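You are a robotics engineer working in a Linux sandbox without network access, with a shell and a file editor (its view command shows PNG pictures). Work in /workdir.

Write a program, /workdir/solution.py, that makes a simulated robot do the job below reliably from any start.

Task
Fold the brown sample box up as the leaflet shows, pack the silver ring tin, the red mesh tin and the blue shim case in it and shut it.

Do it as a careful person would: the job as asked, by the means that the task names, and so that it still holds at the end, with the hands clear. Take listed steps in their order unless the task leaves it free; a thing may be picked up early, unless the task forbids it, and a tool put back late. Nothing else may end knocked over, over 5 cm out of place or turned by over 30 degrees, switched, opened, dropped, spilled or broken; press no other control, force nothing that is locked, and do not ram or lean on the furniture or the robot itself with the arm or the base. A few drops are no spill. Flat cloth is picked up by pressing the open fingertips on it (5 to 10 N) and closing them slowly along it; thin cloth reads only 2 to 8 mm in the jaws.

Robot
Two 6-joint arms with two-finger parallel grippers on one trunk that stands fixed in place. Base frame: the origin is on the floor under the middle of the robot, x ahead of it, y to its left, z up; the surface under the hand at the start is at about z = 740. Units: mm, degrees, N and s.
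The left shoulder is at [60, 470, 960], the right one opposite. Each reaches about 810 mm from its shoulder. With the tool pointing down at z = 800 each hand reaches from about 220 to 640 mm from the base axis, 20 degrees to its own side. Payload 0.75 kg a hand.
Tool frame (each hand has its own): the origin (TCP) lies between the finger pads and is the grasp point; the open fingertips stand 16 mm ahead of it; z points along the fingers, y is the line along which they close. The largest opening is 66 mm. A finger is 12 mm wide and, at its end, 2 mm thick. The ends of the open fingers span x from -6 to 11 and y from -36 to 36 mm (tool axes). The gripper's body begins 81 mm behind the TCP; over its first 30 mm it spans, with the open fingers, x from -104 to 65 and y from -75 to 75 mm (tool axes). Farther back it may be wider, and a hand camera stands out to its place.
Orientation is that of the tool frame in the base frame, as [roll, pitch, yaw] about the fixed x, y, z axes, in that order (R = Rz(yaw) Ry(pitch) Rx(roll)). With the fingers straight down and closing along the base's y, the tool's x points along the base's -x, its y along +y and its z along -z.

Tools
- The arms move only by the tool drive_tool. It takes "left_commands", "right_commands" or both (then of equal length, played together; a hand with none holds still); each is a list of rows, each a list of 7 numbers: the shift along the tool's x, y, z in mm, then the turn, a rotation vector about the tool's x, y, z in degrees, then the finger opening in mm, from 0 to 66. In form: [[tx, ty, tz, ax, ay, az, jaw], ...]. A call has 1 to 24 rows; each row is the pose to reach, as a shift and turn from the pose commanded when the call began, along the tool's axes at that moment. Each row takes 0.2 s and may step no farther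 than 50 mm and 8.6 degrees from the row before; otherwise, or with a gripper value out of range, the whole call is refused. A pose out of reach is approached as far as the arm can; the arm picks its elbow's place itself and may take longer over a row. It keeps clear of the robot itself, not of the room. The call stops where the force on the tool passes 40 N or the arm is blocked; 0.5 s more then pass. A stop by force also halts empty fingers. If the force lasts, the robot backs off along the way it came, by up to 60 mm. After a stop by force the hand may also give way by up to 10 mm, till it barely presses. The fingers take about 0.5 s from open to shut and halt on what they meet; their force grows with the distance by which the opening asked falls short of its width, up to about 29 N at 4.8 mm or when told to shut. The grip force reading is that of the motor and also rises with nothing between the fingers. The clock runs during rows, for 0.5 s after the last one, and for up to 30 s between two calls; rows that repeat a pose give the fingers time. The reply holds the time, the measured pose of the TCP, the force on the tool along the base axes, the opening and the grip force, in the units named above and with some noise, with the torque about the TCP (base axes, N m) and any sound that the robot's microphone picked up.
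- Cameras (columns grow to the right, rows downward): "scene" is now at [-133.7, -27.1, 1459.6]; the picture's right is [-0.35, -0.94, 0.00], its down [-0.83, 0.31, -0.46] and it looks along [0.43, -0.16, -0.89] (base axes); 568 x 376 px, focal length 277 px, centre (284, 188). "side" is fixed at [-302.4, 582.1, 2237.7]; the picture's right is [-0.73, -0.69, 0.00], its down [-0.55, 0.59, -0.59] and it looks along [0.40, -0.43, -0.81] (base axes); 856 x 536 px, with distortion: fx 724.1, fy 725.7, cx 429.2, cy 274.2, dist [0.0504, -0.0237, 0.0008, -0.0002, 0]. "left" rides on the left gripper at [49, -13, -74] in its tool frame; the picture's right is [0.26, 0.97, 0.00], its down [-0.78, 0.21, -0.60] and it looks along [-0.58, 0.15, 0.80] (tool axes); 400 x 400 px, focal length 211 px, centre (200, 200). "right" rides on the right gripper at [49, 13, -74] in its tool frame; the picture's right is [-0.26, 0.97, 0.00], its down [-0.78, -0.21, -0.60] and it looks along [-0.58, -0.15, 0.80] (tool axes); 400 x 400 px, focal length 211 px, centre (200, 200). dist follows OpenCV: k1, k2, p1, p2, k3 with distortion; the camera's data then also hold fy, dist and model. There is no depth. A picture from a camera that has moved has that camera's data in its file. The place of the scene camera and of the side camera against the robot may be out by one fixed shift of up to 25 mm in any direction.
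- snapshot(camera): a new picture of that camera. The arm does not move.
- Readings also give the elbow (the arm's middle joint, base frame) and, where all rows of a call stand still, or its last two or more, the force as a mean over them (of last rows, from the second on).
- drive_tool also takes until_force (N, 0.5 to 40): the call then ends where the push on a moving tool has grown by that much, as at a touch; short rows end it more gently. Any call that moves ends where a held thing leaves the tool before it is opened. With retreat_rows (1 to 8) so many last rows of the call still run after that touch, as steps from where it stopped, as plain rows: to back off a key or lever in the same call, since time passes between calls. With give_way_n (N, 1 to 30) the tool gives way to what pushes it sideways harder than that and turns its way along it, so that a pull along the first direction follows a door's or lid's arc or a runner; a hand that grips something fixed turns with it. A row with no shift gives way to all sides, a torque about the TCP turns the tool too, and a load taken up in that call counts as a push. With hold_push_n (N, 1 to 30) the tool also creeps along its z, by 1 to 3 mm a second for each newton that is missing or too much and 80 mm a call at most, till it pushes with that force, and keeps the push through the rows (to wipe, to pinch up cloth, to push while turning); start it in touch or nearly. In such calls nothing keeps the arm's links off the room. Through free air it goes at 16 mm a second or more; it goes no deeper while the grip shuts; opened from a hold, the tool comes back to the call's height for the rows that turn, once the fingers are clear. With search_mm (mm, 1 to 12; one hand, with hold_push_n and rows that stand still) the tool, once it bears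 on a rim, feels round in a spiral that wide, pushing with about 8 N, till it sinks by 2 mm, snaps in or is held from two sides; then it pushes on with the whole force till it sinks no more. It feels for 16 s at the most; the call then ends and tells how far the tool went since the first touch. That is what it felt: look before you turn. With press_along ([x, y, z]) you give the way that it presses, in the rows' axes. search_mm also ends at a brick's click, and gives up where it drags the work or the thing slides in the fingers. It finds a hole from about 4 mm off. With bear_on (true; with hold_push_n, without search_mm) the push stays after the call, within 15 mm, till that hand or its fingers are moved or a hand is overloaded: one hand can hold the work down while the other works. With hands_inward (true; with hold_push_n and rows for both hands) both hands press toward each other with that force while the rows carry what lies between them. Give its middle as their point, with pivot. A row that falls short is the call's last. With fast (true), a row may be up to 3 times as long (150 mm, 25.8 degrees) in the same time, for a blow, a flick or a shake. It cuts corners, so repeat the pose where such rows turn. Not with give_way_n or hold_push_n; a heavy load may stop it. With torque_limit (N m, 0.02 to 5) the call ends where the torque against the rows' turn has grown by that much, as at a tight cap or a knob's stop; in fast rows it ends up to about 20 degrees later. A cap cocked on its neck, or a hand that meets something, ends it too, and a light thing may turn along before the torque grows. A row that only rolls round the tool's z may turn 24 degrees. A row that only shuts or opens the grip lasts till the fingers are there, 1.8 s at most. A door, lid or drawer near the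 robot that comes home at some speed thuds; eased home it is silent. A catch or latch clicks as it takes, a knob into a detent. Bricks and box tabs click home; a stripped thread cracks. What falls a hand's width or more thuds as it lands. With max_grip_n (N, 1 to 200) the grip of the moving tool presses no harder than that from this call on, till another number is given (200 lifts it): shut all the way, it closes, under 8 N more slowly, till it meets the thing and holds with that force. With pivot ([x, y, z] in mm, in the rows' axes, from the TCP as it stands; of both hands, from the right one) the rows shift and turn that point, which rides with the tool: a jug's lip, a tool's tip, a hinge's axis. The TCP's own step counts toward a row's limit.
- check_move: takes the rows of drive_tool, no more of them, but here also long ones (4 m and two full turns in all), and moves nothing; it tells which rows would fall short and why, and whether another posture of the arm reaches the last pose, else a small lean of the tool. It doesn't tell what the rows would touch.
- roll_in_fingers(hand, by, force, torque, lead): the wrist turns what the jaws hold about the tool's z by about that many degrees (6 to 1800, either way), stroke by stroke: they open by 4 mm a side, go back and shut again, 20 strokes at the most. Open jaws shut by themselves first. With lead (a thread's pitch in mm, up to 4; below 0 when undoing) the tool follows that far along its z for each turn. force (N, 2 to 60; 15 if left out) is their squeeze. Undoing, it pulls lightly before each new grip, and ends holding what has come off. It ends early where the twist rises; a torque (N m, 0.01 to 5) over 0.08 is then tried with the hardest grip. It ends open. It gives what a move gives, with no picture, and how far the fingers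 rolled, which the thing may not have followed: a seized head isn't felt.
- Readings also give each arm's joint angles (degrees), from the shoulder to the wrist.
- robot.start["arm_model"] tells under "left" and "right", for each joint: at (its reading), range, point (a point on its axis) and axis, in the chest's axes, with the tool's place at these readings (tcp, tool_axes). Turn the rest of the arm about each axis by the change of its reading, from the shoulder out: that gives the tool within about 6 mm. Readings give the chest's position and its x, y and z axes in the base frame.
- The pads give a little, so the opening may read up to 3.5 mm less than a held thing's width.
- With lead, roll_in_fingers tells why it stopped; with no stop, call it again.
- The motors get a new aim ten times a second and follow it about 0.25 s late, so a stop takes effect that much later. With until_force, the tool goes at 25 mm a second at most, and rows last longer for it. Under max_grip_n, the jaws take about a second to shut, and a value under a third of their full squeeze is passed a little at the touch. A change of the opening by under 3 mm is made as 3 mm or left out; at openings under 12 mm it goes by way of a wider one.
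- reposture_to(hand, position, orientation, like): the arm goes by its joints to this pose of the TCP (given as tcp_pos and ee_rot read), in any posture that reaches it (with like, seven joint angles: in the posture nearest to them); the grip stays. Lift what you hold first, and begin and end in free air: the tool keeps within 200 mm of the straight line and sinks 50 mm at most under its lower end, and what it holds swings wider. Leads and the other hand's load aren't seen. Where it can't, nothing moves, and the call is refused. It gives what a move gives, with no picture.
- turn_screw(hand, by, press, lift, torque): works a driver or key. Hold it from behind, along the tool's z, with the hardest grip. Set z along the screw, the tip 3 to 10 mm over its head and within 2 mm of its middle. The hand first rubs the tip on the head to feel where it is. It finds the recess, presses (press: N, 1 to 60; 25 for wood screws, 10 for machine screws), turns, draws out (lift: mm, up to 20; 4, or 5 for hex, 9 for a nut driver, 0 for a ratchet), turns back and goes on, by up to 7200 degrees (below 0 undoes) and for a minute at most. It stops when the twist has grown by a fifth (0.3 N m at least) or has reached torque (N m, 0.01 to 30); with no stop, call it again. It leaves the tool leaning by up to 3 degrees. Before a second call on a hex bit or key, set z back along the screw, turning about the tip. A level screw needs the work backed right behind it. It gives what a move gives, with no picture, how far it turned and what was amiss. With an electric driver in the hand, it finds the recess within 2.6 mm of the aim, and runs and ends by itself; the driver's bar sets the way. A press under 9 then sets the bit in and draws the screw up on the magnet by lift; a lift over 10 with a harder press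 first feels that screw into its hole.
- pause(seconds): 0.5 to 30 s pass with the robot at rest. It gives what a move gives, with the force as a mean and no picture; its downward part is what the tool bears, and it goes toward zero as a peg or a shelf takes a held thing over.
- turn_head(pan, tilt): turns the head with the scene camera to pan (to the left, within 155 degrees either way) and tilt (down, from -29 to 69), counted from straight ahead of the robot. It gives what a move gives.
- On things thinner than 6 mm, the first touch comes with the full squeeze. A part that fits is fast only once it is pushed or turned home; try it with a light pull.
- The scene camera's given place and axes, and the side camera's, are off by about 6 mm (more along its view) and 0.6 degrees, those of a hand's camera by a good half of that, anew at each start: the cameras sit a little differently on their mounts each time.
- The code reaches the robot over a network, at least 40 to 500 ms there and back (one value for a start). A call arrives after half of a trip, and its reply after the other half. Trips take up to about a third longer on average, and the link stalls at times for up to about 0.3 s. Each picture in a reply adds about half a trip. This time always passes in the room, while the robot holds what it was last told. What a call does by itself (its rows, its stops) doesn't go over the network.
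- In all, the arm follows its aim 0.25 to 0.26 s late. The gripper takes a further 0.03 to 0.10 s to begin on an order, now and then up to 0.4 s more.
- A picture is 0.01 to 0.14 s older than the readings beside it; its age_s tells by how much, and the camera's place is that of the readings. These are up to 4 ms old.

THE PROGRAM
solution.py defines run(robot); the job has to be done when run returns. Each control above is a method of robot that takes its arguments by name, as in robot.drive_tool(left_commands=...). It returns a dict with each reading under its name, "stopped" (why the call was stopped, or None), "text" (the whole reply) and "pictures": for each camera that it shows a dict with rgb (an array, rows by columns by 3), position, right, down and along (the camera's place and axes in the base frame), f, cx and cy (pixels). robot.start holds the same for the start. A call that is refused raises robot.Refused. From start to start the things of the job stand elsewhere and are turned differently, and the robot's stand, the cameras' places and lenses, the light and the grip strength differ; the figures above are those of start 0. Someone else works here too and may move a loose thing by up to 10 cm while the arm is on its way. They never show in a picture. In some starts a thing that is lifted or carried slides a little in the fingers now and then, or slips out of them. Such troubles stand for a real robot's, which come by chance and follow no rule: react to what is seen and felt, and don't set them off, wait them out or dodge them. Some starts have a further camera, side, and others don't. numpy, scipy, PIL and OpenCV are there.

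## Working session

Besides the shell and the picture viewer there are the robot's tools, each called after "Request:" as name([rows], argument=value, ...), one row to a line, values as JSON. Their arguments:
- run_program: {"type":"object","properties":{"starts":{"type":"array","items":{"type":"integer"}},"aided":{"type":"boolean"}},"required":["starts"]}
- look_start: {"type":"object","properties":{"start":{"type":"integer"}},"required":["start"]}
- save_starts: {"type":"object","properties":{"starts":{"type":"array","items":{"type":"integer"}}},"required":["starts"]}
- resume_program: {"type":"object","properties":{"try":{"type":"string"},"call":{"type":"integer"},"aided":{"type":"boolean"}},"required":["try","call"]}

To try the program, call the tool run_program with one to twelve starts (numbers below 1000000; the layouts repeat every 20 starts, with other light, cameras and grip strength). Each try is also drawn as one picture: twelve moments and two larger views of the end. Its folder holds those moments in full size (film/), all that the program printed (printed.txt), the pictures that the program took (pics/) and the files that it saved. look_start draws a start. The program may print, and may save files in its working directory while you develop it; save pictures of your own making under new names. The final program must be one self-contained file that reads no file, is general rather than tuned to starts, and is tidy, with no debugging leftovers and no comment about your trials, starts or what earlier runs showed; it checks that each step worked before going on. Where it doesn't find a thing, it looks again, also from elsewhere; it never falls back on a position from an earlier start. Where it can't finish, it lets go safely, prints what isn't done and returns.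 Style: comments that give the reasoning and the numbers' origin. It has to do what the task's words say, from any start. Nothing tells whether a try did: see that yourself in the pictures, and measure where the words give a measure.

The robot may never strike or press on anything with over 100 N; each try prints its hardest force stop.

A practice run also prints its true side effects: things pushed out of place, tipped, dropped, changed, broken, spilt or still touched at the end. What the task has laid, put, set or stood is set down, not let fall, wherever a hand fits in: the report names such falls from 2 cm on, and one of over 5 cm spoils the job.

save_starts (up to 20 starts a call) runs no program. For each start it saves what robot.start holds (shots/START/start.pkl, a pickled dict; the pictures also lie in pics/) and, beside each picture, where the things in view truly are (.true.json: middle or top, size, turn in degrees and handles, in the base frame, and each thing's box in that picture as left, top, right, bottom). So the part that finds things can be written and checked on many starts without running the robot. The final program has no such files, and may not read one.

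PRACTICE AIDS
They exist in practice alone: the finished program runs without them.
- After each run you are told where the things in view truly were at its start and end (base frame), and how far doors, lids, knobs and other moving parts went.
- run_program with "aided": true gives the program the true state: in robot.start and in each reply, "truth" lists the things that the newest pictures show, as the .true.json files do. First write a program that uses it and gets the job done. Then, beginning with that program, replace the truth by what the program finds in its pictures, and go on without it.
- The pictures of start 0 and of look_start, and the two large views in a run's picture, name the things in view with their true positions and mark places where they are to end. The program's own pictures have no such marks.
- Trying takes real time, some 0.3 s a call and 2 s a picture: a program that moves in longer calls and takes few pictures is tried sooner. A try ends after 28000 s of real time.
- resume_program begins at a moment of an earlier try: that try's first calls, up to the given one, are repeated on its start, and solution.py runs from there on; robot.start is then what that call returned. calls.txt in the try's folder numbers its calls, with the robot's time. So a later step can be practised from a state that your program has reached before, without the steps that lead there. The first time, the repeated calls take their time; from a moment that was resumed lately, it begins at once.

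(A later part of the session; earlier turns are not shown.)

```bash
cd /workdir && cat src/64_hold.py src/66_fold.py
```

```text
    # ---- holding the box down, sliding it and looking at it

    def pressing_pose(self, arm, ways, leans, work=None):
        """A pose that stands the shut fingers on the first point of one of these ways and can
        follow it. The hand leans to its own side, which gives reach and room for the other."""
        things = cKDTree(self.obstacles())

        def along(way, lean, aside, yaw):
            toward = heading(arm.shoulder - way[0]) - aside * arm.side
            axes = tool(toward + yaw * arm.side, lean, toward)
            path = [tip_at(point + 2 * sin(lean) * Z, axes, 0) for point in way]
            fingers = finger_points(path[0])
            if things.query(fingers[fingers[:, 2] > way[0][2] + 9])[0].min() > 5:
                return path + [path[-1].but(60 * Z)]
        return self.choose(arm, product(ways, leans, (0, 25, 50), (-90, -135, 180, 135, 90, 20)), along, work)[1][0]

    def press(self, arm, pose, newtons, brace=NO_FORCE, above=10):
        self.travel(arm, pose.but(above * Z))
        self.rig.move(arm, pose, pose.but(force=-0.7 * newtons * Z), pose.but(force=brace - newtons * Z), step=4)

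    def lift_off(self, *arms):
        self.rig.play({arm: self.rig.line(arm, [arm.aim.but(force=NO_FORCE), arm.aim.but(6 * Z, force=NO_FORCE)], 3)
                       + self.rig.line(arm, [arm.aim.but(60 * Z, force=NO_FORCE)], 20, arm.aim.but(6 * Z, force=NO_FORCE))
                       for arm in arms})

    def hold(self, arm, spots, newtons, brace=NO_FORCE, work=None):
        """Pin the box to the bench at one of these spots. The bench's friction takes only about
        a third of that force, so the hand braces against half of the push that is to come."""
        self.go_home(self.other(arm))
        ways = [[self.box.point(*spot, CARD)] for spot in spots]
        self.press(arm, self.pressing_pose(arm, ways, (25, 32, 40), work), newtons, brace)

    def locate(self, picture):
        """Update the box's place from a picture; a wider search follows if it was moved."""
        box, share, count = fit_place(picture, self.box)
        if share < 0.6 or count < 30:
            place, _ = search_blank(picture, self.box, 130, self.box.yaw + np.arange(-45, 46, 3))
            box, share, count = max((box, share, count), fit_place(picture, self.box.but(place)), key=lambda f: f[2])
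        note("locate", box.place - self.box.place, box.place, share, count, ang())
        if share < 0.5 or count < 30:
            return False
        self.box = self.box.but(box.place)
        return True

    def find_box(self, arm, u=30.0, v=0.0, distance=250):
        for du, more in ((0, 0), (50, 50), (-60, 30)):
            if self.locate(self.look_from(arm, self.box.point(u + du, v), distance + more)):
                return
        raise Trouble("the box is not to be seen")

    def gauge(self, picture, ranges):
        """Update the angles of some creases, each within its (low, high), from a picture."""
        expected, self.box = self.box, fit_angles(picture, self.box, ranges).but(self.box.place)
        true = truth_angles(); note("gauge", {k: (round(expected.angles[k]), round(self.box.angles[k]), true.get(k)) for k in ranges}, "BAD" if any(abs(self.box.angles[k] - true.get(k, self.box.angles[k])) > 7 for k in ranges) else "")
        if S.get("cheat"): self.box = self.box.but(**{k: true[k] for k in ranges if k in true})

    def measure(self, arm, ranges, u, v, distance=190, slant=30):
        """Look at the box from over (u, v), and update its place and some of its angles."""
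        believed = self.box.place
        for more in (0, 60, 110):
            picture = self.look_from(arm, self.box.point(u, v, 20), distance + more, slant)
            found = self.locate(picture)
            if ranges:
                self.gauge(picture, ranges)
                found = self.locate(picture)
            if found:
                break
        else:
            raise Trouble("the box is not to be seen")
        if not self.box.near(believed, 20, 8):
            raise Trouble("the box has moved")

    def slide(self, goal, left_spots, right_spots):
        """Slide the box under two fingertips, which grip the card better than the bench does."""
        for mm, degrees in ((12, 4.5), (9, 3.5), (11, 4), (12, 4.5), (12, 4.5), (12, 4.5)):
            way = goal - self.box.place
            if self.box.near(goal, mm, degrees):
                return
            for arm in self.rig.arms:
                self.go_home(arm)
            stages = [self.box.but(place) for place in np.linspace(self.box.place, goal, 4)]
            left, right = ([[box.point(*spot, CARD) for box in stages]
                            for spot in spots if self.box.lies_at(self.box.point(*spot))]
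                           for spots in (left_spots, right_spots))
            right = self.pressing_pose(self.right, right, (25, 35))
            poses = self.pressing_pose(self.left, left, (25, 35), [right]), right
            for arm, pose in zip(self.rig.arms, poses):
                self.press(arm, pose, 5)
            shifts = [[self.box.but(self.box.place + way * f).point(*self.box.local(pose.tip())) - pose.tip()
                       for f in np.linspace(0, 1, 20)] for pose in poses]
            # The lead of 3.5 N is about what the friction of the bench and the joints takes.
            self.rig.play({arm: [pose.but(d, force=3.5 * min(k / 3, 1) * unit(shift[-1]) - 5 * Z)
                                 for k, d in enumerate(shift)]
                           for arm, pose, shift in zip(self.rig.arms, poses, shifts)})
            show(self.left, "slid"), show(self.right, "slid")
            self.lift_off(*self.rig.arms)
            self.box = self.box.but(goal)
            self.go_home(self.left)
            self.find_box(self.right)
        raise Trouble("the box could not be slid into reach")

    def to_folding_place(self):
        self.slide(FOLDING_PLACE, ((-45, 70), (-20, 112), (30, 70), (45, 112)),
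                   ((150, -55), (130, -70), (90, -110), (30, -112), (-40, -112)))


    def to_front_place(self):
        self.slide(FRONT_PLACE, ((35, 40), (15, 40)), ((-135, -50), (-95, -50)))
    # ---- folding

    def across_hinge(self, name, finger, lean, sideways=0.0):
        """Tool axes for work on a panel with a level hinge, `finger` being the outer, lower
        one. `lean` tips the hand outward, `sideways` along the hinge. Gives axes and finger."""
        outward = self.box.yaw + heading(PANELS[name].way)
        return turn(level(outward), sideways) @ tool(outward - 90 * finger, lean, outward), finger

    def kink(self, arm, name, along, axes, finger, stages):
        """Start a fold on flat card. No fingertip fits under it, so one is stood on the
        bench, pushed against the cut edge and swung up: friction takes the edge along.
        A stage holds the angles to which the creases bend and the lifting force that takes."""
        rig, flat = self.rig, self.box.but(**dict.fromkeys(stages[0][0], 0.0))
        outward, width = flat.way(name), 40.3 if name == "inner" else PANELS[name].width

        def at(box, shift, force=NO_FORCE):
            return tip_at(box.on(name, width, along) + shift, axes, FOLD_JAW, finger, force)
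        beside = at(flat, 5 * outward + (2 * abs(axes[2, 1]) + 5 * abs(axes[2, 0]) - CARD / 2) * Z)
        self.travel(arm, beside.but(9 * Z), height=min(TABLE + 100, arm.aim.p[2]))
        rig.settle(arm)
        rig.move(arm, beside.but(-2 * Z), step=3)
        show(arm, "bench")
        # The touch shows at what height the readings put the bench.
        level_error = (arm.true_pose().tip(finger)[2] - TABLE - CARD / 2) * Z
        path = [at(flat, level_error, -f * EDGE_PUSH * outward - down * Z) for f, down in
                zip((0.1, 0.2, 0.3, 0.4, 0.5, 0.6, 0.7, 0.85, 1, 1, 1, 1), (4, 5, 5, 5, 5, 5, 5, 5, 5, 5, 3, 1))]
        box, lift = flat, 0.0
        for (angles, next_lift), shares in zip(stages, (np.linspace(0.1, 1, 17) ** 1.6, np.linspace(0.15, 1, 7))):
            for f in shares:
                bent = box.but(**{crease: box.angles[crease] * (1 - f) + f * angle for crease, angle in angles.items()})
                up = lift + (next_lift - lift) * min(4 * f, 1)
                path.append(at(bent, level_error, up * bent.normal(name) - EDGE_PUSH * bent.way(name)))
            box, lift = bent, next_lift
        rig.play({arm: path})
        show(arm, "kinked")
        rig.pause(3)
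        clear = path[-1].but(force=NO_FORCE)
        rig.move(arm, clear, beside.but(10 * outward).at_height(clear.p[2]), step=6)
        show(arm, "let go")
        self.box = self.box.sprung(stages[-1][0])

    def start_fold(self, arm, name, along, axes, finger, stages, ranges):
        """Kink a panel until a finger can surely get under its edge."""
        for tries_left in (3, 2, 1, 0):
            if self.box.on(name, PANELS[name].width)[2] > TABLE + 13:
                return
            if not tries_left:
                raise Trouble(f"the {name} did not come up")
            self.kink(arm, name, along, axes, finger, stages)
            self.measure(arm, ranges, *self.box.local(self.box.on(name, 0, along))[:2])

    def behind(self, box, name, along, axes, finger, newtons=0.0):
        """Pose in which the outer finger bears on a panel of `box`, `overlap` short of its
        edge: with its face on the edge at first, later with its tip on the card."""
        outward, way = turn(Z, box.yaw) @ PANELS[name].way, box.way(name)
        overlap = 14 if name == "inner" else 12
        slope = 85 - np.degrees(np.arcsin(-axes[:, 2] @ outward))
        if wrap(heading([way @ outward, way[2]]) - 120) + 120 < slope:
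            way = cos(slope) * outward + sin(slope) * Z
        point = box.on(name, PANELS[name].width, along, -CARD / 2) - overlap * way
        point[2] = max(point[2], TABLE + 3 + 5 * abs(axes[2, 0]))
        return tip_at(point, axes, FOLD_JAW, finger, newtons * box.normal(name))

    @staticmethod
    def opened(pose, finger, jaw):
        """The pose with another opening, one finger staying where it is."""
        return tip_at(pose.tip(finger), pose.axes, jaw, finger)

    def fold_over(self, arm, name, along, hand, stages, seconds=SETTING_TIME, pin=None):
        """Take a started fold through stages of (crease angles, force on the panel, the hand's
        lean), and hold it at the last while the creases set. They spring back by two fifths.
        `pin` is what holds the box down, if that has to wait until the finger is in place."""
        rig, box, (_, newtons, lean) = self.rig, self.box, stages[0]
        path = [self.behind(box, name, along, *hand(lean))]
        for angles, next_newtons, next_lean in stages[1:]:
            steps = box.folding(angles)
            path += [self.behind(between, name, along, *hand(lean + (next_lean - lean) * k / len(steps)),
                                 newtons + (next_newtons - newtons) * min(k / 4, 1)) for k, between in enumerate(steps, 1)]
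            box, newtons, lean = steps[-1], next_newtons, next_lean
        outward = turn(Z, box.yaw) @ PANELS[name].way
        if pin:
            finger = hand(lean)[1]
            wide = self.opened(path[0], finger, OPEN)
            edge = self.box.but(base=0, **{name: 0}).on(name, PANELS[name].width, along)
            self.travel(arm, wide.but(((edge - wide.tip(finger)) @ outward + 10) * outward), step=10)
            rig.move(arm, wide, wide, step=8)
            rig.settle(arm)
            show(arm, "under")
            pin()
            show(arm, "pinned")
            path[:0] = [self.opened(wide, finger, jaw) for jaw in (60, 55, 50, 45)]
        else:
            self.travel(arm, path[0].but(14 * outward), height=path[0].p[2] + 30, step=8)
        rig.move(arm, *path, path[-1], step=8)
        show(arm, "folded")
        if pin:
            rig.lean_in(arm, box.normal(name))
            show(arm, "homed")
        rig.pause(seconds)
        show(arm, "held")
        eased = max(0.45 * box.angles[name], self.box.angles[name] - 5)
        back = [self.behind(between, name, along, *hand(lean)) for between in box.folding({name: eased}, 10)]
        rig.move(arm, *back, back[-1].but(10 * outward + 30 * Z), step=12)
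        show(arm, "released")
        self.box = self.box.sprung(stages[-1][0])

    def raise_side(self, arm):
        name, s, holder = f"{arm.name} side", arm.side, self.other(arm)
        self.to_folding_place()
        self.hold(holder, [(-15, -25 * s)], 24, 6 * level(self.box.yaw + 90 * s))
        self.measure(arm, {name: (0, 100)}, 0, 110 * s)
        self.start_fold(arm, name, -15, *self.across_hinge(name, s, 45), [({name: 45}, 5.5)], {name: (0, 60)})
        self.fold_over(arm, name, -15, partial(self.across_hinge, name, s), [({}, 0, 45), ({name: 140}, 9, 45)])
        # The ears ride on the base meanwhile, which leaves them bent back a little.
        self.box = self.box.but(**{f"{arm.name} {end} ear": -12 for end in ("front", "back")})
        self.measure(arm, {name: (0, 110)}, 0, 90 * s)
        self.let_go(holder)
        if self.box.angles[name] < 68:
            raise Trouble(f"the {name} does not stand")

    def straighten_side(self, arm):
        """Folding the ears pushes the side out, which lifts them; a nudge stands it up again."""
        name = f"{arm.name} side"
        self.fold_over(arm, name, -15, partial(self.across_hinge, name, arm.side), [({}, 0, 35), ({name: 95}, 3.5, 35)], 2)

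    def against_ear(self, arm, name, angle, face, lean, newtons=0.0):
        """Shut fingers against the outside of an ear at this angle. Pushed high up, the ear
        would tip the side wall in and dig into the base; so the hand leans out, the tip
        touches low and far from the hinge, and it slides a little inward and up as it goes."""
        box, done = self.box.but(**{name: angle}), np.clip((angle - 50) / 80, 0, 1)
        normal = unit(box.normal(name) * (1, 1, 0))
        contact = box.on(name, PANELS[name].width - 12 - 7 * done, 0, -CARD / 2)
        contact[2] = TABLE + 14 + 9 * done
        tilt = lean * level(heading(arm.shoulder - contact))
        tilt = tilt - normal * max(20 + tilt @ normal, 0) * (1 - done)
        # The hand turns with the ear, but only over the range that the wrist's roll has room for.
        facing = self.box.but(**{name: max(angle, 0)}).normal(name)
        axes = tool(heading(facing) + face, np.linalg.norm(tilt), heading(tilt))
        pose = tip_at(contact, axes, 0, force=newtons * normal)
        points = finger_points(pose)
        return pose.but(-((points[points[:, 2] < TABLE + 42] - contact) @ normal).max() * normal)

    def swing_ear(self, arm, name, angle):
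        rig, start = self.rig, self.box.angles[name]
        angles = np.linspace(start - 22, angle, 2 + int((angle - start + 22) / 6))
        (lean, face), path = self.choose(arm, product((0, 8, 16, 24, 32), (0, 180)), lambda lean, face: [
            self.against_ear(arm, name, a, face, lean, 2.5 * np.clip((a - start) / 40, 0, 1)) for a in angles])
        self.travel(arm, path[0], height=TABLE + 85, step=12)
        rig.move(arm, *path, path[-1])
        show(arm, "ear folded", lean, face, angle)
        rig.pause(SETTING_TIME)
        show(arm, "ear held")
        back = [self.against_ear(arm, name, a, face, lean) for a in np.arange(angle, 0.5 * angle, -6)]
        rig.move(arm, *back, back[-1].but(45 * Z), step=12)
        show(arm, "ear released")
        self.box = self.box.sprung({name: angle})

    def let_go(self, holder):
        self.go_home(self.other(holder))
        self.lift_off(holder)
        self.go_home(holder)

    def fold_ear(self, arm, end):
        holder, name, side = self.other(arm), f"{arm.name} {end} ear", f"{arm.name} side"
        u, ranges = PANELS[name].hinge[0], {side: (50, 91), name: (-20, 115)}
        self.to_folding_place()
        self.hold(holder, [(-1.4 * u, -35 * arm.side)], 10)
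        self.measure(arm, ranges, u, 80 * arm.side)
        if self.box.angles[name] < 75:
            self.swing_ear(arm, name, 138)
            self.measure(arm, ranges, u, 80 * arm.side)
        if end == "back" and self.box.angles[side] < 83:
            self.straighten_side(arm)
            self.measure(arm, {side: ranges[side]}, 0, 80 * arm.side)
        self.let_go(holder)
        if self.box.angles[name] < 72 or (end == "back" and self.box.angles[side] < 80):
            raise Trouble(f"the {name} does not stay in")

    def at_front(self, u, height, lean, jaw, finger=-1, push=(0, 0), aside=1.0):
        """The right hand across the front wall, off to its own side to leave the left one room.
        Finger -1 is the outer one; `push` is inward and upward."""
        axes, _ = self.across_hinge("front", -1, lean, -11 * aside)
        return tip_at(self.box.point(u, -15 - 27 * aside, height), axes, jaw, finger,
                      push[0] * level(self.box.yaw) + push[1] * Z)

    def hold_for_front(self):
        work = [self.at_front(*pose) for pose in ((-112, 5, -25, 0), (-100, 35, -25, 0),
                                                  (-72, 30, 20, 66), (-72, 15, 0, 20), (-72, 70, 0, 20))]
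        self.hold(self.left, [(22, 36), (28, 36)], 24, -5 * level(self.box.yaw), work)

    def fold_front(self):
        self.to_front_place()
        self.hold_for_front()
        self.measure(self.right, {"front": (0, 90), "top": (0, 95)}, -70, -40)
        if self.box.angles["top"] < 40:
            self.start_fold(self.right, "inner", -15, *self.across_hinge("front", -1, 17),
                            [({"front": 10, "top": 17, "inner": 13}, 3), ({"front": 0, "top": 48, "inner": 13}, 5)],
                            {"top": (0, 45)})
            save("kinked")
            self.crease_roll()
            save("creased")
        if self.box.angles["front"] < 42:
            self.raise_front()
            save("raised")
        self.lock_front()
        self.box = self.box.but(**TRAY)
        self.let_go(self.left)

    def crease_roll(self):
        rig, arm = self.rig, self.right
        self.travel(arm, self.at_front(-163, 4, 20, 50, aside=0), height=TABLE + 50, step=8)
        rig.move(arm, self.at_front(-149, 4, 20, 46, push=(3, 0), aside=0),
                 self.at_front(-132, 5, 15, 30, push=(8, 0), aside=0.4), self.at_front(-121, 5, 0, 16, push=(3, -4)), step=4)
        show(arm, "forked")
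        rig.move(arm, *[self.at_front(-113, 5, 0, 0, 0, (0, -2))] * 3, max_grip_n=15)
        show(arm, "pinched", rig.reply["right_grip_force"])
        rig.move(arm, self.at_front(-112, 6, -25, 0, 0, (0, -2)), step=4)
        rig.pause(SETTING_TIME)
        show(arm, "held")
        rig.move(arm, self.at_front(-109, 21, -25, 0, 0, (2, 5)), self.at_front(-97, 37, -25, 0, 0, (4, 4)), step=4)
        rig.pause(3)
        show(arm, "lifted")
        rig.move(arm, *[self.at_front(-105, 28, -10, 0, 0)] * 2, *[self.at_front(-105, 28, -10, 30, 0)] * 2,
                 self.at_front(-103, 85, -5, 30, 0), step=10)
        show(arm, "released")
        self.box = self.box.but(front=25, top=54, inner=4)
        self.measure(arm, {"front": (0, 60), "top": (0, 90)}, -70, -40)
        if self.box.angles["top"] < 40:
            raise Trouble("the front wall's top did not take a crease")

    def raise_front(self):
        """Push the front wall upright with the outer finger; the open inner one clears the roll."""
        rig, arm = self.rig, self.right

        def behind_front(box, newtons):
            angle = max(box.angles["front"], 55)
            u, _, height = box.local(box.on("front", 43, 0, -CARD / 2)) - 11 * vec(-cos(angle), 0, sin(angle))
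            return self.at_front(u, max(height, 5), 20, OPEN, -1, (newtons * sin(angle), newtons * cos(angle)))
        boxes = [self.box] + self.box.folding({"front": 85})
        path = [behind_front(box, min(3 * k, 4.5)) for k, box in enumerate(boxes)]
        overhang = max(0, (path[0].tip(-1) - self.box.on("inner", 43)) @ level(self.box.yaw))
        self.travel(arm, path[0].but(-(overhang + 15) * level(self.box.yaw)), height=TABLE + 110, step=10)
        rig.move(arm, *path, path[-1], step=8)
        show(arm, "up")
        rig.pause(SETTING_TIME)
        show(arm, "up")
        back = [behind_front(box, 0) for box in boxes[-1].folding({"front": 45}, 10)]
        rig.move(arm, *back, back[-1].but(-10 * level(self.box.yaw)), back[-1].but(70 * Z), step=12)
        self.box = self.box.sprung({"front": 90})
        self.measure(arm, {"front": (10, 90), "top": (30, 90)}, -70, -40)
        if self.box.angles["front"] < 40:
            raise Trouble("the front wall does not stay up")

    def caliper(self, box, gap, newtons):
        """The inner fingertip pushing on the inner wall, the outer one `gap` behind the front wall,
        whose crease takes 0.2 N m."""
        rolled = box.angles["top"] + box.angles["inner"]
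        outer = box.local(box.on("front", np.interp(rolled, (100, 180), (31, 14)), 0, -CARD / 2))
        inner = box.local(box.on("inner", 32, 0, -CARD / 2))
        lean = min(heading((inner - outer)[::2]), 27)
        outermost = min(outer[0], box.local(box.on("top", 0, 0, -CARD / 2))[0])
        push = newtons * box.normal("inner") @ turn(Z, box.yaw)
        if gap <= 0:
            push[0] = min(push[0] + (200 - push[0] * inner[2] + push[2] * (inner[0] + 69)) / outer[2], 4)
        return self.at_front(inner[0], inner[2], lean, (inner[0] - outermost) / cos(lean) + gap, 1, push[::2])

    def lock_front(self):
        rig, arm, box = self.rig, self.right, self.box
        self.travel(arm, self.caliper(box, 12, 0).but(-12 * box.normal("inner")), height=TABLE + 110, step=10)
        for (front, top, inner), gap, newtons in (((70, 78, 10), 8, 3.5), ((90, 67, 8), 0, 2.5), ((90, 88, 14), 0, 6),
                                                  ((90, 94, 42), 0, 8)):
            steps = box.folding({"front": front, "top": top, "inner": inner})
            rig.move(arm, *[self.caliper(between, gap, newtons) for between in steps], step=8, max_grip_n=200)
            show(arm, "roll")
            box = steps[-1]
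            if inner < 12:
                rig.home_in(arm)
        for _ in range(3):
            if self.click_home():
                return
        raise Trouble("the tabs did not click home")

    def click_home(self):
        """The tabs scrape over the base, which takes a pinch at the very foot of the wall. Pushed
        down while the pinch eases, they catch in their slots; a press on the top drives them home."""
        rig, arm, heard = self.rig, self.right, self.rig.clicks
        low = self.at_front(-58.5, 7, 0, 26, 0, (0, -7))
        rig.move(arm, low.at_height(arm.aim.p[2]).but(force=arm.aim.force), low, low, low, step=4)
        show(arm, "low")
        pinch = self.at_front(-65.5, 7, 0, 0, 0, (0, -5))
        rig.move(arm, *[pinch] * 6, *[pinch.but(force=-28 * Z)] * 2, step=2, max_grip_n=200)
        show(arm, "pinched", rig.reply["right_grip_force"])
        rig.move(arm, *[pinch.but(force=-14 * Z)] * 5, max_grip_n=12)
        show(arm, "eased", rig.reply["right_grip_force"])
        free = pinch.but(jaw=24)
        rig.move(arm, *[free] * 3, free.but(52 * Z, force=NO_FORCE), step=10)
        show(arm, "free")
        top = self.at_front(-63.5, 47, 0, 0, 0)
        rig.move(arm, *[top.but(10 * Z)] * 3, top, *[top.but(force=-30 * Z)] * 3, step=4)
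        show(arm, "pressing")
        rig.pause(5)
        show(arm, "pressing")
        rig.move(arm, top, top.but(12 * Z), step=4)
        show(arm, "pressed")
        return rig.clicks > heard
```

```bash
cd /workdir && cat src/68_lid.py src/69_main.py src/30_box.py
```

```text
    # ---- the lid

    def on_front(self, box, height, jaw, aside=0):
        """The right hand astride the locked front wall, upright or leant `aside` to the right."""
        yaw = box.yaw + (-90 if aside else 90)
        return tip_at(box.point(-65.7, -15 - aside, height), tool(yaw, aside, box.yaw - 90), jaw)

    def drag(self, goal):
        """Take the tray by its front wall and slide it to a place."""
        rig, arm = self.rig, self.right
        for mm, degrees in ((12, 4.5), (9, 3.5), (11, 4), (12, 4.5), (12, 4.5)):
            self.find_box(arm)
            if self.box.near(goal, mm, degrees):
                return
            self.travel(arm, self.on_front(self.box, 28, 34), step=12)
            rig.move(arm, *[arm.aim.but(jaw=0)] * 2, max_grip_n=15)
            rig.move(arm, *[self.on_front(self.box.but(place), 28, 0) for place in np.linspace(self.box.place, goal, 12)])
            rig.home_in(arm)
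            show(arm, "dragged")
            self.box = self.box.but(goal)
            self.release_tray()
        raise Trouble("the tray could not be slid into reach")

    @staticmethod
    def astride_lid(arm, finger, lean, edge, box, newtons=0.0, jaw=OPEN, overlap=17):
        """Open fingers astride the lid's side edge, `edge` from its middle, with `finger` behind it."""
        along = -sin(lean) * level(box.yaw + 90 * arm.side) - cos(lean) * Z
        axes = fork_axes(along, arm.side * finger * np.cross(box.way("lid"), along))
        tip = box.on("lid", 85, arm.side * edge, -CARD / 2) + overlap * along
        tip[2] = max(tip[2], TABLE + 2)
        return tip_at(tip, axes, jaw, finger, newtons * box.normal("lid"))

    def fork_for_lid(self, arm, edge, boxes):
        outward = level(self.box.yaw + 90 * arm.side)
        option, _ = self.choose(arm, product((1, -1), (48, 42, 36)), lambda finger, lean: [
            self.astride_lid(arm, finger, lean, edge, box, jaw=jaw).but(out * outward)
            for box, out, jaw in [(boxes[0], 26, OPEN)] + [(box, 0, OPEN) for box in boxes] + [(boxes[0], 0, 16)]])
        note("fork", option)
        return partial(self.astride_lid, arm, *option, edge)

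    def grip_tray(self, aside=0):
        pose = self.on_front(self.box, 28, 34, aside)
        self.travel(self.right, pose.but(-30 * pose.axes[:, 2]))
        self.rig.move(self.right, pose, pose, step=8)
        self.rig.move(self.right, *[pose.but(jaw=0)] * 2, max_grip_n=22)

    def crease_back(self):
        self.drag(FLAP_PLACE)
        rig, arm, box = self.rig, self.left, self.box
        outward, ups = level(box.yaw + 90), box.but(back=6).folding({"back": 90, "lid": 7}, 5)
        self.grip_tray()
        fork = self.fork_for_lid(arm, 121.7, ups)
        upright, edge, tilt = self.right.aim, box.point(-70.5, 0), turn(-outward, 10)
        rig.move(self.right, Pose(edge + tilt @ (upright.p - edge), tilt @ upright.axes, 0), step=3)
        show(self.right, "tilted")
        under = fork(box.but(back=6))
        self.travel(arm, under.but(28 * outward + 25 * Z))
        rig.move(arm, under.but(22 * outward), under, step=10)
        show(arm, "under")
        rig.move(self.right, upright.but(force=-3 * Z), step=3)
        show(arm, "lowered")
        rig.move(arm, *[fork(b, min(k / 2, 2.2)) for k, b in enumerate(ups)])
        show(arm, "raised")
        downs = [fork(b, np.interp(b.angles["back"], (30, 50), (-1.5, 0)), 16, 12)
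                 for b in ups[-1].folding({"back": 4, "lid": 0}, 6)]
        rig.move(arm, *downs, downs[-1])
        show(arm, "laid back")
        free = fork(box.but(back=5), 0, 50, 12)
        rig.move(arm, free, free, free, free.but(30 * outward + 10 * Z))
        show(arm, "released")
        self.release_tray()
        self.go_home(self.right)
        self.box = box.but(back=12)
        self.measure(arm, {"back": (0, 50)}, 150, 60, 220)
        if self.box.angles["back"] < 7:
            raise Trouble("the lid does not stand off the bench")

    def release_tray(self):
        arm = self.right
        loose = arm.aim.but(jaw=30, force=NO_FORCE)
        self.rig.move(arm, loose, loose, loose, loose.but(-45 * loose.axes[:, 2]), step=10)

    def plan_tab(self, arm, name, alongs, spots):
        """How the hand is to fold a wing or the flap, and where the other one pins the lid."""
        outward = turn(Z, self.box.yaw) @ PANELS[name].way
        (along, sideways, lean, finger), work = self.choose(
            arm, product(alongs, (0, -12, 12, -24, 24), (48, 42, 36), (1, -1)), lambda along, sideways, lean, finger: [
                self.behind(self.box.but(**{name: a}), name, along, *self.across_hinge(name, finger, lean, sideways))
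                .but(out * outward) for a, out in ((25, 30), (25, 0), (60, 0), (110, 0), (160, 0))])
        note(name, along, sideways, lean, finger)
        pose = self.pressing_pose(self.other(arm), [[self.box.point(*spot, CARD)] for spot in spots], (25, 32, 40, 18), work)
        return along, partial(self.across_hinge, name, finger, sideways=sideways), lean, pose

    def fold_tab(self, arm, name, station, alongs, spots, pushes, seconds, least):
        """Fold a wing or the flap by `pushes` of (angle, force), and farther if it then rests under `least`."""
        holder, ranges = self.other(arm), {"back": (0, 27), name: (0, 120)}
        if not self.box.near(station, 12, 4.5):
            self.go_home(self.left)
            self.drag(station)
        for more in (0, 10, 20):
            self.go_home(holder)
            # With the lid pressed flat, the set of the back crease rocks the tray up.
            self.box = self.box.but(base=self.box.angles["back"], **{name: max(self.box.angles[name], 25)})
            along, hand, lean, pose = self.plan_tab(arm, name, alongs, spots)
            stages = [({}, 0, lean)] + [({name: angle + more}, newtons, lean) for angle, newtons in pushes]
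            pin = partial(self.press, holder, pose, 28, 6 * turn(Z, self.box.yaw) @ PANELS[name].way, 45)
            try:
                self.fold_over(arm, name, along, hand, stages, seconds, pin)
            finally:
                self.box = self.box.but(base=0)
            self.lift_off(holder)
            self.go_home(holder)
            self.measure(arm, ranges, *PANELS[name].hinge[:2], slant=10)
            if self.box.angles[name] >= least:
                return
        raise Trouble(f"the {name} does not stay up")

    def fold_wing(self, arm):
        self.fold_tab(arm, f"{arm.name} wing", FLAP_PLACE if arm is self.left else LID_PLACE, (0,),
                      ((180, 5 * arm.side), (195, 0)), [(70, 7.5), (154, 6)], SETTING_TIME, 86)

    def fold_flap(self):
        self.fold_tab(self.left, "flap", FLAP_PLACE, (30, 10), ((185, -30), (175, -35)), [(75, 9), (102, 4.5)], 1, 44)

    def raise_back(self):
        self.drag(LID_PLACE)
        rig, arm, box = self.rig, self.left, self.box
        outward, ups = level(box.yaw + 90), [box] + box.folding({"back": 90, "lid": 7}, 5)
        self.grip_tray(38)
        fork = self.fork_for_lid(arm, 87, ups)
        under = fork(box).but(-4 * Z)
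        self.travel(arm, under.but(24 * outward), step=12)
        rig.move(arm, under, step=8)
        show(arm, "under")
        rig.move(arm, *[fork(b, min(k / 2, 2.4)) for k, b in enumerate(ups)])
        show(arm, "raised")
        rig.pause(SETTING_TIME)
        downs = [fork(b) for b in ups[-1].folding({"back": 40, "lid": 0}, 6)]
        rig.move(arm, *downs, downs[-1].but(-70 * downs[-1].axes[:, 2]))
        show(arm, "released")
        self.release_tray()
        self.go_home(self.right)
        self.box = box.but(back=47)
        self.measure(arm, {"back": (5, 80)}, 70, 0, 240, 0)
        if self.box.angles["back"] < 30:
            raise Trouble("the back wall does not stay up")

    @staticmethod
    def on_lid(finger, sideways, box, short, jaw, tilt, backward=0.0, down=0.0):
        """One finger on the lid's outside, `short` of its ridge with the flap, the other one `jaw`
        ahead of it. The hand leans `sideways` to the left and by `tilt` toward the back."""
        axes = turn(level(box.yaw + 90), tilt) @ tool(box.yaw - 90 * finger, sideways, box.yaw + 90)
        slope = max(box.angles["back"] + box.angles["lid"], 90 - tilt)
        tip = box.on("lid", PANELS["lid"].width, 0, -CARD / 2) - short * (cos(slope) * level(box.yaw) + sin(slope) * Z)
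        return tip_at(tip, axes, jaw, finger, backward * level(box.yaw) - down * Z)

    @staticmethod
    def astride_ridge(box, short, beyond):
        """Opening and tilt that put the other finger on the flap, `beyond` the ridge."""
        chord = box.on("flap", beyond, 0, -CARD / 2) - box.on("lid", PANELS["lid"].width - short, 0, -CARD / 2)
        return np.linalg.norm(chord), np.degrees(np.arcsin(unit(chord)[2]))

    def shutting(self, finger, sideways):
        """The left hand's poses for shutting the lid, in five parts."""
        at, box = partial(self.on_lid, finger, sideways), self.box
        springy = box.angles["flap"]

        def astride(lid, flap, short, beyond, *force):
            there = box.but(back=89, lid=lid, flap=flap)
            return at(there, short, *self.astride_ridge(there, short, beyond), *force)

        def through(make, *stations):
            return [make(*values) for a, b in zip(stations, stations[1:])
                    for values in np.linspace(a, b, 2 + int(np.abs(np.subtract(a, b)).max() / 4))[1:]]
        ups = box.folding({"back": 90, "lid": 20}, 5)
        jaw, tilt = self.astride_ridge(ups[-1].but(flap=springy + 5), 13, 15)
        over = [at(box, 13, 60, 0).but(14 * level(box.yaw))] + [
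            at(b, 13, 60, tilt * (k / len(ups)) ** 2, -min(k, 2.2)) for k, b in enumerate([box] + ups)]
        nest = [at(ups[-1], 13, gap, tilt, -2, 1) for gap in np.linspace(56, jaw, 6)]
        nest.append(astride(20, springy + 10, 13, 15, -1.5, 3.5))
        lower = through(astride, (20, springy + 10, 13, 15, -1.5, 3.5), (45, springy + 10, 14, 15, -0.5, 3),
                        (66, springy + 5, 18, 15, 0, 2.2))
        bend = through(astride, (66, springy + 5, 18, 15, 0, 2.2), (66, springy + 3, 36, 22, 0, 2.2),
                       (66, 96, 40, 22, 4.5, 3))
        tuck = through(astride, (66, 96, 40, 22, 4.5, 3), (72, 96, 40, 22, 4, 3), (78, 92, 40, 20, 3.2, 3))
        return over, nest, lower, bend, tuck

    def backstop(self, lean, tilt):
        """The right hand's shut fingertips against the back wall, high enough that it cannot tip."""
        yaw = self.box.yaw
        return tip_at(self.box.point(76.5, 0, 33), turn(level(yaw + 90), tilt) @ tool(yaw, lean, yaw - 90), 0)

    def shut(self):
        self.go_home(self.right)
        self.measure(self.left, {"back": (25, 95), "lid": (0, 95)}, 70, 0, 240, 0)
        if self.box.angles["lid"] > 25:
            raise Trouble("the lid has sprung open")
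        rig, arm, holder, box = self.rig, self.left, self.right, self.box
        backward, height = level(box.yaw), box.points()[:, 2].max() + TIP + 12
        self.grip_tray(38)

        def reach(sideways, finger):
            over, nest, *_ = self.shutting(finger, sideways)
            return [over[0].at_height(height)] + over + nest
        (sideways, finger), _ = self.choose(arm, product((20, 26), (1,)), reach)
        over, nest, lower, bend, tuck = self.shutting(finger, sideways)
        note("ridge", sideways, finger)
        self.travel(arm, over[0], height, step=12)
        rig.move(arm, *over)
        show(arm, "over")
        rig.move(arm, *nest)
        show(arm, "nested")
        self.release_tray()
        self.go_home(holder)
        show(arm, "alone")
        rig.move(arm, *lower)
        show(arm, "lower")
        self.box = box.but(back=89, lid=66)
        option, (stop,) = self.choose(holder, product((35, 42), (15, 20)), lambda *o: [self.backstop(*o)], lower[-1:] + bend + tuck)
        note("backstop", option)
        self.travel(holder, stop.but(12 * backward - 50 * stop.axes[:, 2]), TABLE + 90)
        rig.move(holder, stop.but(12 * backward), stop.but(1 * backward), step=8)
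        rig.settle(holder)
        show(holder, "backstop")
        save("backstop")
        for path in (bend, tuck):
            path = rig.line(arm, path, 5)
            rig.play({arm: path, holder: [stop.but(force=-0.6 * (pose.force @ backward) * backward) for pose in path]})
            show(arm, "tuck"), show(holder, "tuck")
            rig.home_in(holder), rig.home_in(arm)
            show(arm, "homed"), show(holder, "homed")
        at = partial(self.on_lid, finger, sideways)
        entered, flush = box.but(back=88, lid=80), box.but(back=88, lid=93)
        path = rig.line(arm, [at(entered, 40, 50, -8, 0, 3), at(entered, 40, 62, 5, 0, 3), at(flush, 38, 62, 5, 0, 5)], 3)
        rig.play({arm: path, holder: [stop.but(force=-0.6 * (pose.force @ backward) * backward) for pose in path]})
        show(arm, "pressed")
        rig.move(holder, stop.but(10 * backward))
        rig.pause(SETTING_TIME)
        self.lift_off(arm, holder)
        show(arm, "off")
        self.box = box.but(back=88, lid=90, flap=88)
        self.go_home(holder)
        rig.pause(5)
        self.find_box(arm, 0)
        self.measure(arm, {"back": (35, 95), "lid": (30, 95)}, 0, 60, 220)
        if self.box.angles["back"] + self.box.angles["lid"] < 172:
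            raise Trouble("the lid does not stay shut")
        self.go_home(arm)

    # ---- the whole job

    def steps(self):
        """The leaflet's steps in their order, each with what it achieves."""
        left, right = self.left, self.right
        return [("finding the box", self.calibrate), ("making room", self.clear_bench),
                ("the right side", self.raise_side, right), ("the left side", self.raise_side, left),
                *[(f"the {arm.name} {end} ear", self.fold_ear, arm, end) for end in ("front", "back") for arm in (left, right)],
                ("the front wall", self.fold_front), ("the back wall's crease", self.crease_back),
                ("the left wing", self.fold_wing, left), ("the flap", self.fold_flap), ("the right wing", self.fold_wing, right),
                ("the back wall", self.raise_back), *[(f"packing the {item.name}", self.pack, item) for item in self.items],
                ("shutting the lid", self.shut)]


def run(robot):
    job = Job(robot)
    steps = job.steps()
    for done, (_, step, *arguments) in enumerate(steps):
        try:
            job.persist(step, *arguments)
        except Trouble:
            print("Not done:", ", ".join(name for name, *_ in steps[done:]))
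            return
    print("The box is folded, packed and shut.")
# ---------------------------------------------------------------- the box

CARD = 3.0
TABLE = 740.0


def across(half):
    """Whole outline of a panel that is symmetric about the box's long axis."""
    return half + [(u, -v) for u, v in reversed(half)]


def die_line():
    """The flat blank: u runs from the base's middle toward the lid, v to the left (mm,
    measured in rectified pictures). name: (parent, a point of the hinge, the way the
    panel leaves it, outline)."""
    panels = {
        "base": (None, (0, 0), (1, 0), across([(69.2, 91.5), (-69, 91.5)])),
        "front": ("base", (-69, 0), (-1, 0), across([(-69, 92.7), (-112, 92.7)])),
        "top": ("front", (-112, 0), (-1, 0), across([(-112, 88.7), (-118.7, 88.3)])),
        "inner": ("top", (-118.7, 0), (-1, 0),
                  across([(-118.7, 88.3), (-159, 85.6), (-159, 67), (-162, 65), (-162, 35), (-159, 33)])),
        "back": ("base", (69.2, 0), (1, 0), across([(112.3, 91), (69.2, 91)])),
        "lid": ("back", (112.3, 0), (1, 0), across([(240.1, 86.8), (112.3, 86.8)])),
        "flap": ("lid", (240.1, 0), (1, 0), across([(275.1, 70.3), (240.1, 82.5)]))}
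    for name, s in (("left", 1), ("right", -1)):
        for part, parent, hinge, way, outline in (
                ("side", "base", (0, 91.5), (0, 1), [(65.7, 91.5), (65.7, 134.2), (-65.7, 134.2), (-65.7, 91.5)]),
                ("front ear", f"{name} side", (-65.7, 113.5), (-1, 0),
                 [(-65.7, 95), (-65.7, 132.3), (-100.8, 132.3), (-120.8, 122.3), (-120.8, 95)]),
                ("back ear", f"{name} side", (65.7, 113.5), (1, 0),
                 [(116.5, 94.5), (116.5, 122.5), (97, 132.3), (65.7, 132.3), (65.7, 94.5)]),
                ("wing", "lid", (185, 87), (0, 1),
                 [(233.2, 87), (220.4, 121.7), (157.9, 121.7), (142.1, 113.6), (130.5, 105.4),
                  (123.1, 97.1), (119.8, 87)])):
            panels[f"{name} {part}"] = (parent, (hinge[0], hinge[1] * s), (way[0], way[1] * s),
                                        [(u, v * s) for u, v in outline[::s]])
    return {name: Panel(*data) for name, data in panels.items()}


class Panel:
    """One stiff panel, in flat coordinates on the card's middle plane."""

    def __init__(self, parent, hinge, way, outline):
        self.parent, self.hinge, self.way = parent, vec(*hinge, 0), vec(*way, 0)
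        self.axis = np.cross(self.way, Z)       # a positive turn lifts the panel
        self.corners = np.array([(u, v, 0.0) for u, v in outline])
        self.width = ((self.corners - self.hinge) @ self.way).max()
        points, tangents = [], []
        for a, b in zip(self.corners, np.roll(self.corners, -1, 0)):
            length = np.linalg.norm(b - a)
            if length > 8:
                places = np.linspace(3, length - 3, 1 + int((length - 6) / 5))
                points += [a + (b - a) * d / length for d in places]
                tangents += [(b - a) / length] * len(places)
        self.rim, self.tangent = np.array(points), np.array(tangents)
        self.outward = np.cross(self.tangent, Z)
        low, high = self.corners.min(0), self.corners.max(0)
        inside = [(u, v, 0) for u in np.arange(low[0], high[0], 7) for v in np.arange(low[1], high[1], 7)
                  if cv2.pointPolygonTest(np.float32(outline), (u, v), False) > 0]
        self.grid = np.array([*inside, *self.rim, *self.corners])
        hull = cv2.convexHull(np.float32(outline))[:, 0]
        sides = unit(np.roll(hull, -1, 0) - hull)[:, ::-1] * (1, -1)
        self.fence = np.vstack([sides.T, -(sides * hull).sum(1)])

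    def blocks(self, eye, points):
        """Which of the points it hides from the eye (flat coordinates, outline taken as convex)."""
        beyond = points[:, 2] * np.sign(eye[2]) < -CARD / 2
        crossing = points + (eye - points) * (points[:, 2:] / np.where(beyond, points[:, 2] - eye[2], 1)[:, None])
        return beyond & ((crossing[:, :2] @ self.fence[:2] + self.fence[2]).max(1) < 0)


PANELS = die_line()
# The creases once the front wall is locked over the front ears.
TRAY = {"front": 90, "top": 90, "inner": 90, "left side": 89, "right side": 89, "left front ear": 90, "right front ear": 90}


class Box:
    """The box as it is believed to be: its base's place on the table and each crease's angle."""

    def __init__(self, x, y, yaw, angles=None):
        self.place = vec(x, y, yaw)
        self.angles = dict.fromkeys(PANELS, 0.0) if angles is None else dict(angles)

    def but(self, place=None, **angles):
        return Box(*(self.place if place is None else place), {**self.angles, **angles})

    def folding(self, angles, step=7.0):
        """The box at even steps on the way to these crease angles."""
        count = 1 + int(max(abs(angle - self.angles[name]) for name, angle in angles.items()) / step)
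        return [self.but(**{name: self.angles[name] + (angle - self.angles[name]) * k / count
                            for name, angle in angles.items()}) for k in range(1, count + 1)]

    def sprung(self, held):
        """The box after creases have been held at these angles: they give 11 degrees
        elastically and keep two thirds of the rest."""
        return self.but(**{name: max(self.angles[name], 0.66 * (angle - 11)) for name, angle in held.items()})

    def near(self, place, mm, degrees):
        return np.hypot(*(place - self.place)[:2]) < mm and abs(place[2] - self.yaw) < degrees

    def lies_at(self, point):
        """Whether there is flat card at this point of the bench."""
        points = self.points()
        return np.hypot(*(points[points[:, 2] < TABLE + 5, :2] - point[:2]).T).min() < 6

    @property
    def yaw(self):
        return self.place[2]

    def point(self, u, v, height=0.0):
        return vec(*self.place[:2], TABLE) + turn(Z, self.yaw) @ vec(u, v, height)

    def local(self, point):
        return (point - self.point(0, 0)) @ turn(Z, self.yaw)

    def frames(self):
        """name: (rotation, shift) that take a panel's flat coordinates into the room.
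        The base's own angle is that by which it rocks up about its back edge."""
        rocked, edge = turn(Z, self.yaw) @ turn(Y, self.angles["base"]), PANELS["back"].hinge
        frames = {"base": (rocked, self.point(*edge[:2], CARD / 2) - rocked @ edge)}
        for name, panel in PANELS.items():
            if panel.parent:
                rotation, shift = frames[panel.parent]
                fold = turn(panel.axis, self.angles[name])
                frames[name] = rotation @ fold, shift + rotation @ (panel.hinge - fold @ panel.hinge)
        return frames

    def on(self, name, out, along=0.0, above=0.0):
        """A point of a panel: `out` from its hinge, `along` it, `above` its middle plane."""
        panel = PANELS[name]
        rotation, shift = self.frames()[name]
        return shift + rotation @ (panel.hinge + out * panel.way + along * np.abs(panel.axis) + above * Z)

    def way(self, name):
        return self.frames()[name][0] @ PANELS[name].way

    def normal(self, name):
        return self.frames()[name][0][:, 2]

    def points(self, raised=False):
        """Points over all panels, or only over what stands up from the table."""
        points = np.vstack([PANELS[name].grid @ rotation.T + shift
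                            for name, (rotation, shift) in self.frames().items()])
        return points[points[:, 2] > TABLE + 5] if raised else points

    def rims(self):
        """Points round each panel's middle plane, and the same with tangents, outward
        directions and normals."""
        parts = []
        for name, (rotation, shift) in self.frames().items():
            panel = PANELS[name]
            parts.append(np.stack([panel.rim @ rotation.T + shift, panel.tangent @ rotation.T,
                                   panel.outward @ rotation.T, 0 * panel.rim + rotation[:, 2]]))
        return np.concatenate(parts, 1)

    def hides(self, eye, points):
        return np.any([PANELS[name].blocks((eye - shift) @ rotation, (points - shift) @ rotation)
                       for name, (rotation, shift) in self.frames().items()], 0)

    def cover(self, camera, shape):
        """Mask of the pixels that the box covers."""
        mask = np.zeros(shape, np.uint8)
        for name, (rotation, shift) in self.frames().items():
            for face in (-CARD / 2, CARD / 2):
                corners = camera.in_front((PANELS[name].corners + face * Z) @ rotation.T + shift)
                if len(corners) > 2:
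                    cv2.fillPoly(mask, [np.int32((camera.project(corners) - 0.5) * 4)], 1, shift=2)
        return mask
```

```bash
cd /workdir && sed -n '/######## 0/,$p' runs/062_start12/log.txt | head -0; awk '/###### 1 /,/###### 2 /' runs/062_start12/log.txt | cut -c1-220; echo; awk '/###### 1 /,/###### 2 /' runs/062_start15/log.txt | cut -c1-220
```

```text
[45] ###### 1 making room
[47] survey blue shim case [484.5  44.5 -24.5] 0.05
[47] survey red mesh tin [ 334.  -389.5    0. ] 0.07
[47] survey silver ring tin [240.5  66.    0. ] 0.89
[50] survey blue shim case [483.5  45.5 -24.5] 0.94
[50] survey red mesh tin [ 332.  -391.5    0. ] 0.82
[53] hover silver ring tin (20, -30, -45) [ 41.  -16.5   0. ] 0.8
[55] hover silver ring tin (10, -60, -30) [ 46. -20.   0.] 0.84
[57] hover silver ring tin (10, -60, -30) [0.5 0.  0. ] 0.84
[61] at grasp l tip [-22.1 217.9   7.3] err [ 0.5 -0.8  2.4] F [-2.4  7.5  2.9] jaw 66.1 T[384, -180, 741] 8 t0 
[62] gripped l tip [-22.2 217.8   6.7] err [ 0.5 -0.8  1.9] F [-4.1  9.   3. ] jaw 52.7 T[384, -180, 741] 8 t0 
[65] over goal 12 l tip [-85.6 354.   17.1] err [-0.2 -0.4  0.2] F [-0.3  0.  -6.4] jaw 52.7 T[384, -180, 741] 8 t0 
[66] down l tip [-84.2 353.3   6.7] err [ 1.2 -1.2  1.8] F [-1.8  3.1  8.4] jaw 52.7 T[384, -180, 741] 8 t0 
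[70] after silver ring tin [  0.5  -0.5 -90. ] 0.83
[77] hover blue shim case None [ 1. -1.  0.] 0.98
[77] TROUBLE clear_bench a pose is out of the left arm's reach T[384, -180, 741] 8 t0 
[81] survey blue shim case [495.   62.  -22.5] 0.01
[81] survey red mesh tin [ 334.5 -390.5    0. ] 0.07
[81] survey silver ring tin [533.   66.5   0. ] -0.0
[84] survey blue shim case [493.5  62.5 -25.5] 0.82
[84] survey red mesh tin [ 332.5 -391.5    0. ] 0.83
[84] survey silver ring tin [248.5 158.    0. ] 0.2
[87] survey silver ring tin [470.   89.5   0. ] -0.01
[90] survey silver ring tin [248.5 155.    0. ] 0.81
[93] hover blue shim case (-10, np.float64(-115.5), np.float64(-90.0)) [ 1.5 -0.5  2. ] 0.91
[96] at grasp l tip [147.6 226.3   8.3] err [ 0.5 -0.9  3.4] F [-0.9  0.   2.4] jaw 56.0 T[384, -180, 741] 8 t0 
[97] gripped l tip [146.6 227.1   4. ] err [-0.5 -0.1 -0.9] F [-0.3 -0.2  2.3] jaw 39.2 T[384, -180, 741] 8 t0 
[101] over goal 12 l tip [ -3.5 339.8  16.4] err [ 0.5  0.6 -0.5] F [ 4.8 -6.5 -6. ] jaw 39.2 T[384, -180, 741] 8 t0 
[102] down l tip [ -5.7 340.4   4.2] err [-1.7  1.2 -0.6] F [ 1.3 -1.1  2.1] jaw 39.2 T[384, -180, 741] 8 t0 
[106] after blue shim case [-2.5  1.5 -1. ] 0.91
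[107] === saved s01 call 107 t 205.1 T[384, -180, 741] 8 t0 
[107] ###### 2 the right side

[38] ###### 1 making room
[40] survey blue shim case [498.   40.    6.5] 0.06
[40] survey red mesh tin [ 255.5 -427.5    0. ] 0.08
[40] survey silver ring tin [277.    8.5   0. ] 0.02
[43] survey blue shim case [500.5  42.5   6.5] 0.55
[43] survey red mesh tin [ 276. -390.    0.] 0.0
[43] survey silver ring tin [276.5  12.5   0. ] 0.45
[46] survey red mesh tin [615.5 165.    0. ] 0.0
[49] survey red mesh tin [ 256.5 -427.     0. ] 0.09
[52] survey red mesh tin [ 255. -426.    0.] 0.18
[55] survey red mesh tin [334. 217.   0.] 0.01
[58] survey red mesh tin [ 256. -427.    0.] 0.79
[61] hover silver ring tin (10, -60, -30) [ 0.5 -3.5  0. ] 0.86
[64] at grasp l tip [-168.2  135.7    5.7] err [-0.1  0.1  0.8] F [ 1.2 -0.7  2.7] jaw 65.9 T[394, -175, 741] -20 t0 
[65] gripped l tip [-170.   137.3    2.5] err [-2.   1.7 -2.3] F [ 0.2 -0.2  2.8] jaw 53.0 T[394, -175, 741] -20 t0 
[68] over goal 12 l tip [-245.2  264.1   16.7] err [ 0.1  0.5 -0.1] F [ 5.6 -4.5 -5.4] jaw 53.0 T[394, -175, 741] -20 t0 
[69] down l tip [-247.1  265.     4.7] err [-1.8  1.4 -0.1] F [ 0.4 -0.5  2.6] jaw 53.0 T[394, -175, 741] -20 t0 
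[73] after silver ring tin [  0.   1. -90.] 0.89
[80] hover blue shim case None [ 0.  -4.5  1. ] 0.98
[80] TROUBLE clear_bench a pose is out of the left arm's reach T[394, -175, 741] -20 t0 
[84] survey blue shim case [508.   57.5   7.5] 0.88
[84] survey red mesh tin [ 256. -427.    0.] 0.11
[84] survey silver ring tin [507.   71.5   0. ] 0.0
[87] survey red mesh tin [ 255.5 -427.5    0. ] 0.0
[87] survey silver ring tin [247.5 162.5   0. ] 0.25
[90] survey red mesh tin [512.  191.5   0. ] 0.0
[90] survey silver ring tin [511.   43.5   0. ] 0.02
[93] survey red mesh tin [ 256.5 -426.     0. ] 0.13
[93] survey silver ring tin [247.  156.5   0. ] 0.83
[96] survey red mesh tin [ 255. -427.    0.] 0.15
[99] survey red mesh tin [335.5 221.    0. ] 0.01
[102] survey red mesh tin [ 255.5 -427.     0. ] 0.77
[105] hover blue shim case (-10, np.float64(-82.5), np.float64(-90.0)) [ 2.  -1.5  0. ] 0.94
[108] at grasp l tip [ 34.7 258.    3.1] err [-1.7  0.6 -1.8] F [-11.6   3.2   3. ] jaw 56.2 T[394, -175, 741] -20 t0 
[109] gripped l tip [ 35.6 257.6   2.9] err [-0.8  0.2 -2. ] F [13.  -4.7  3.6] jaw 39.4 T[394, -175, 741] -20 t0 
[113] over goal 12 l tip [-165.8  286.3   17.2] err [ 0.2 -1.3  0.4] F [-0.7  0.5 -5.5] jaw 39.4 T[394, -175, 741] -20 t0 
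[114] down l tip [-164.6  286.1    5.3] err [ 1.4 -1.5  0.4] F [-1.8  1.8  1.9] jaw 39.4 T[394, -175, 741] -20 t0 
[118] after blue shim case [ 0.  -1.5  0. ] 0.93
[119] === saved s01 call 119 t 286.3 T[394, -175, 741] -20 t0 
[119] ###### 2 the right side
```

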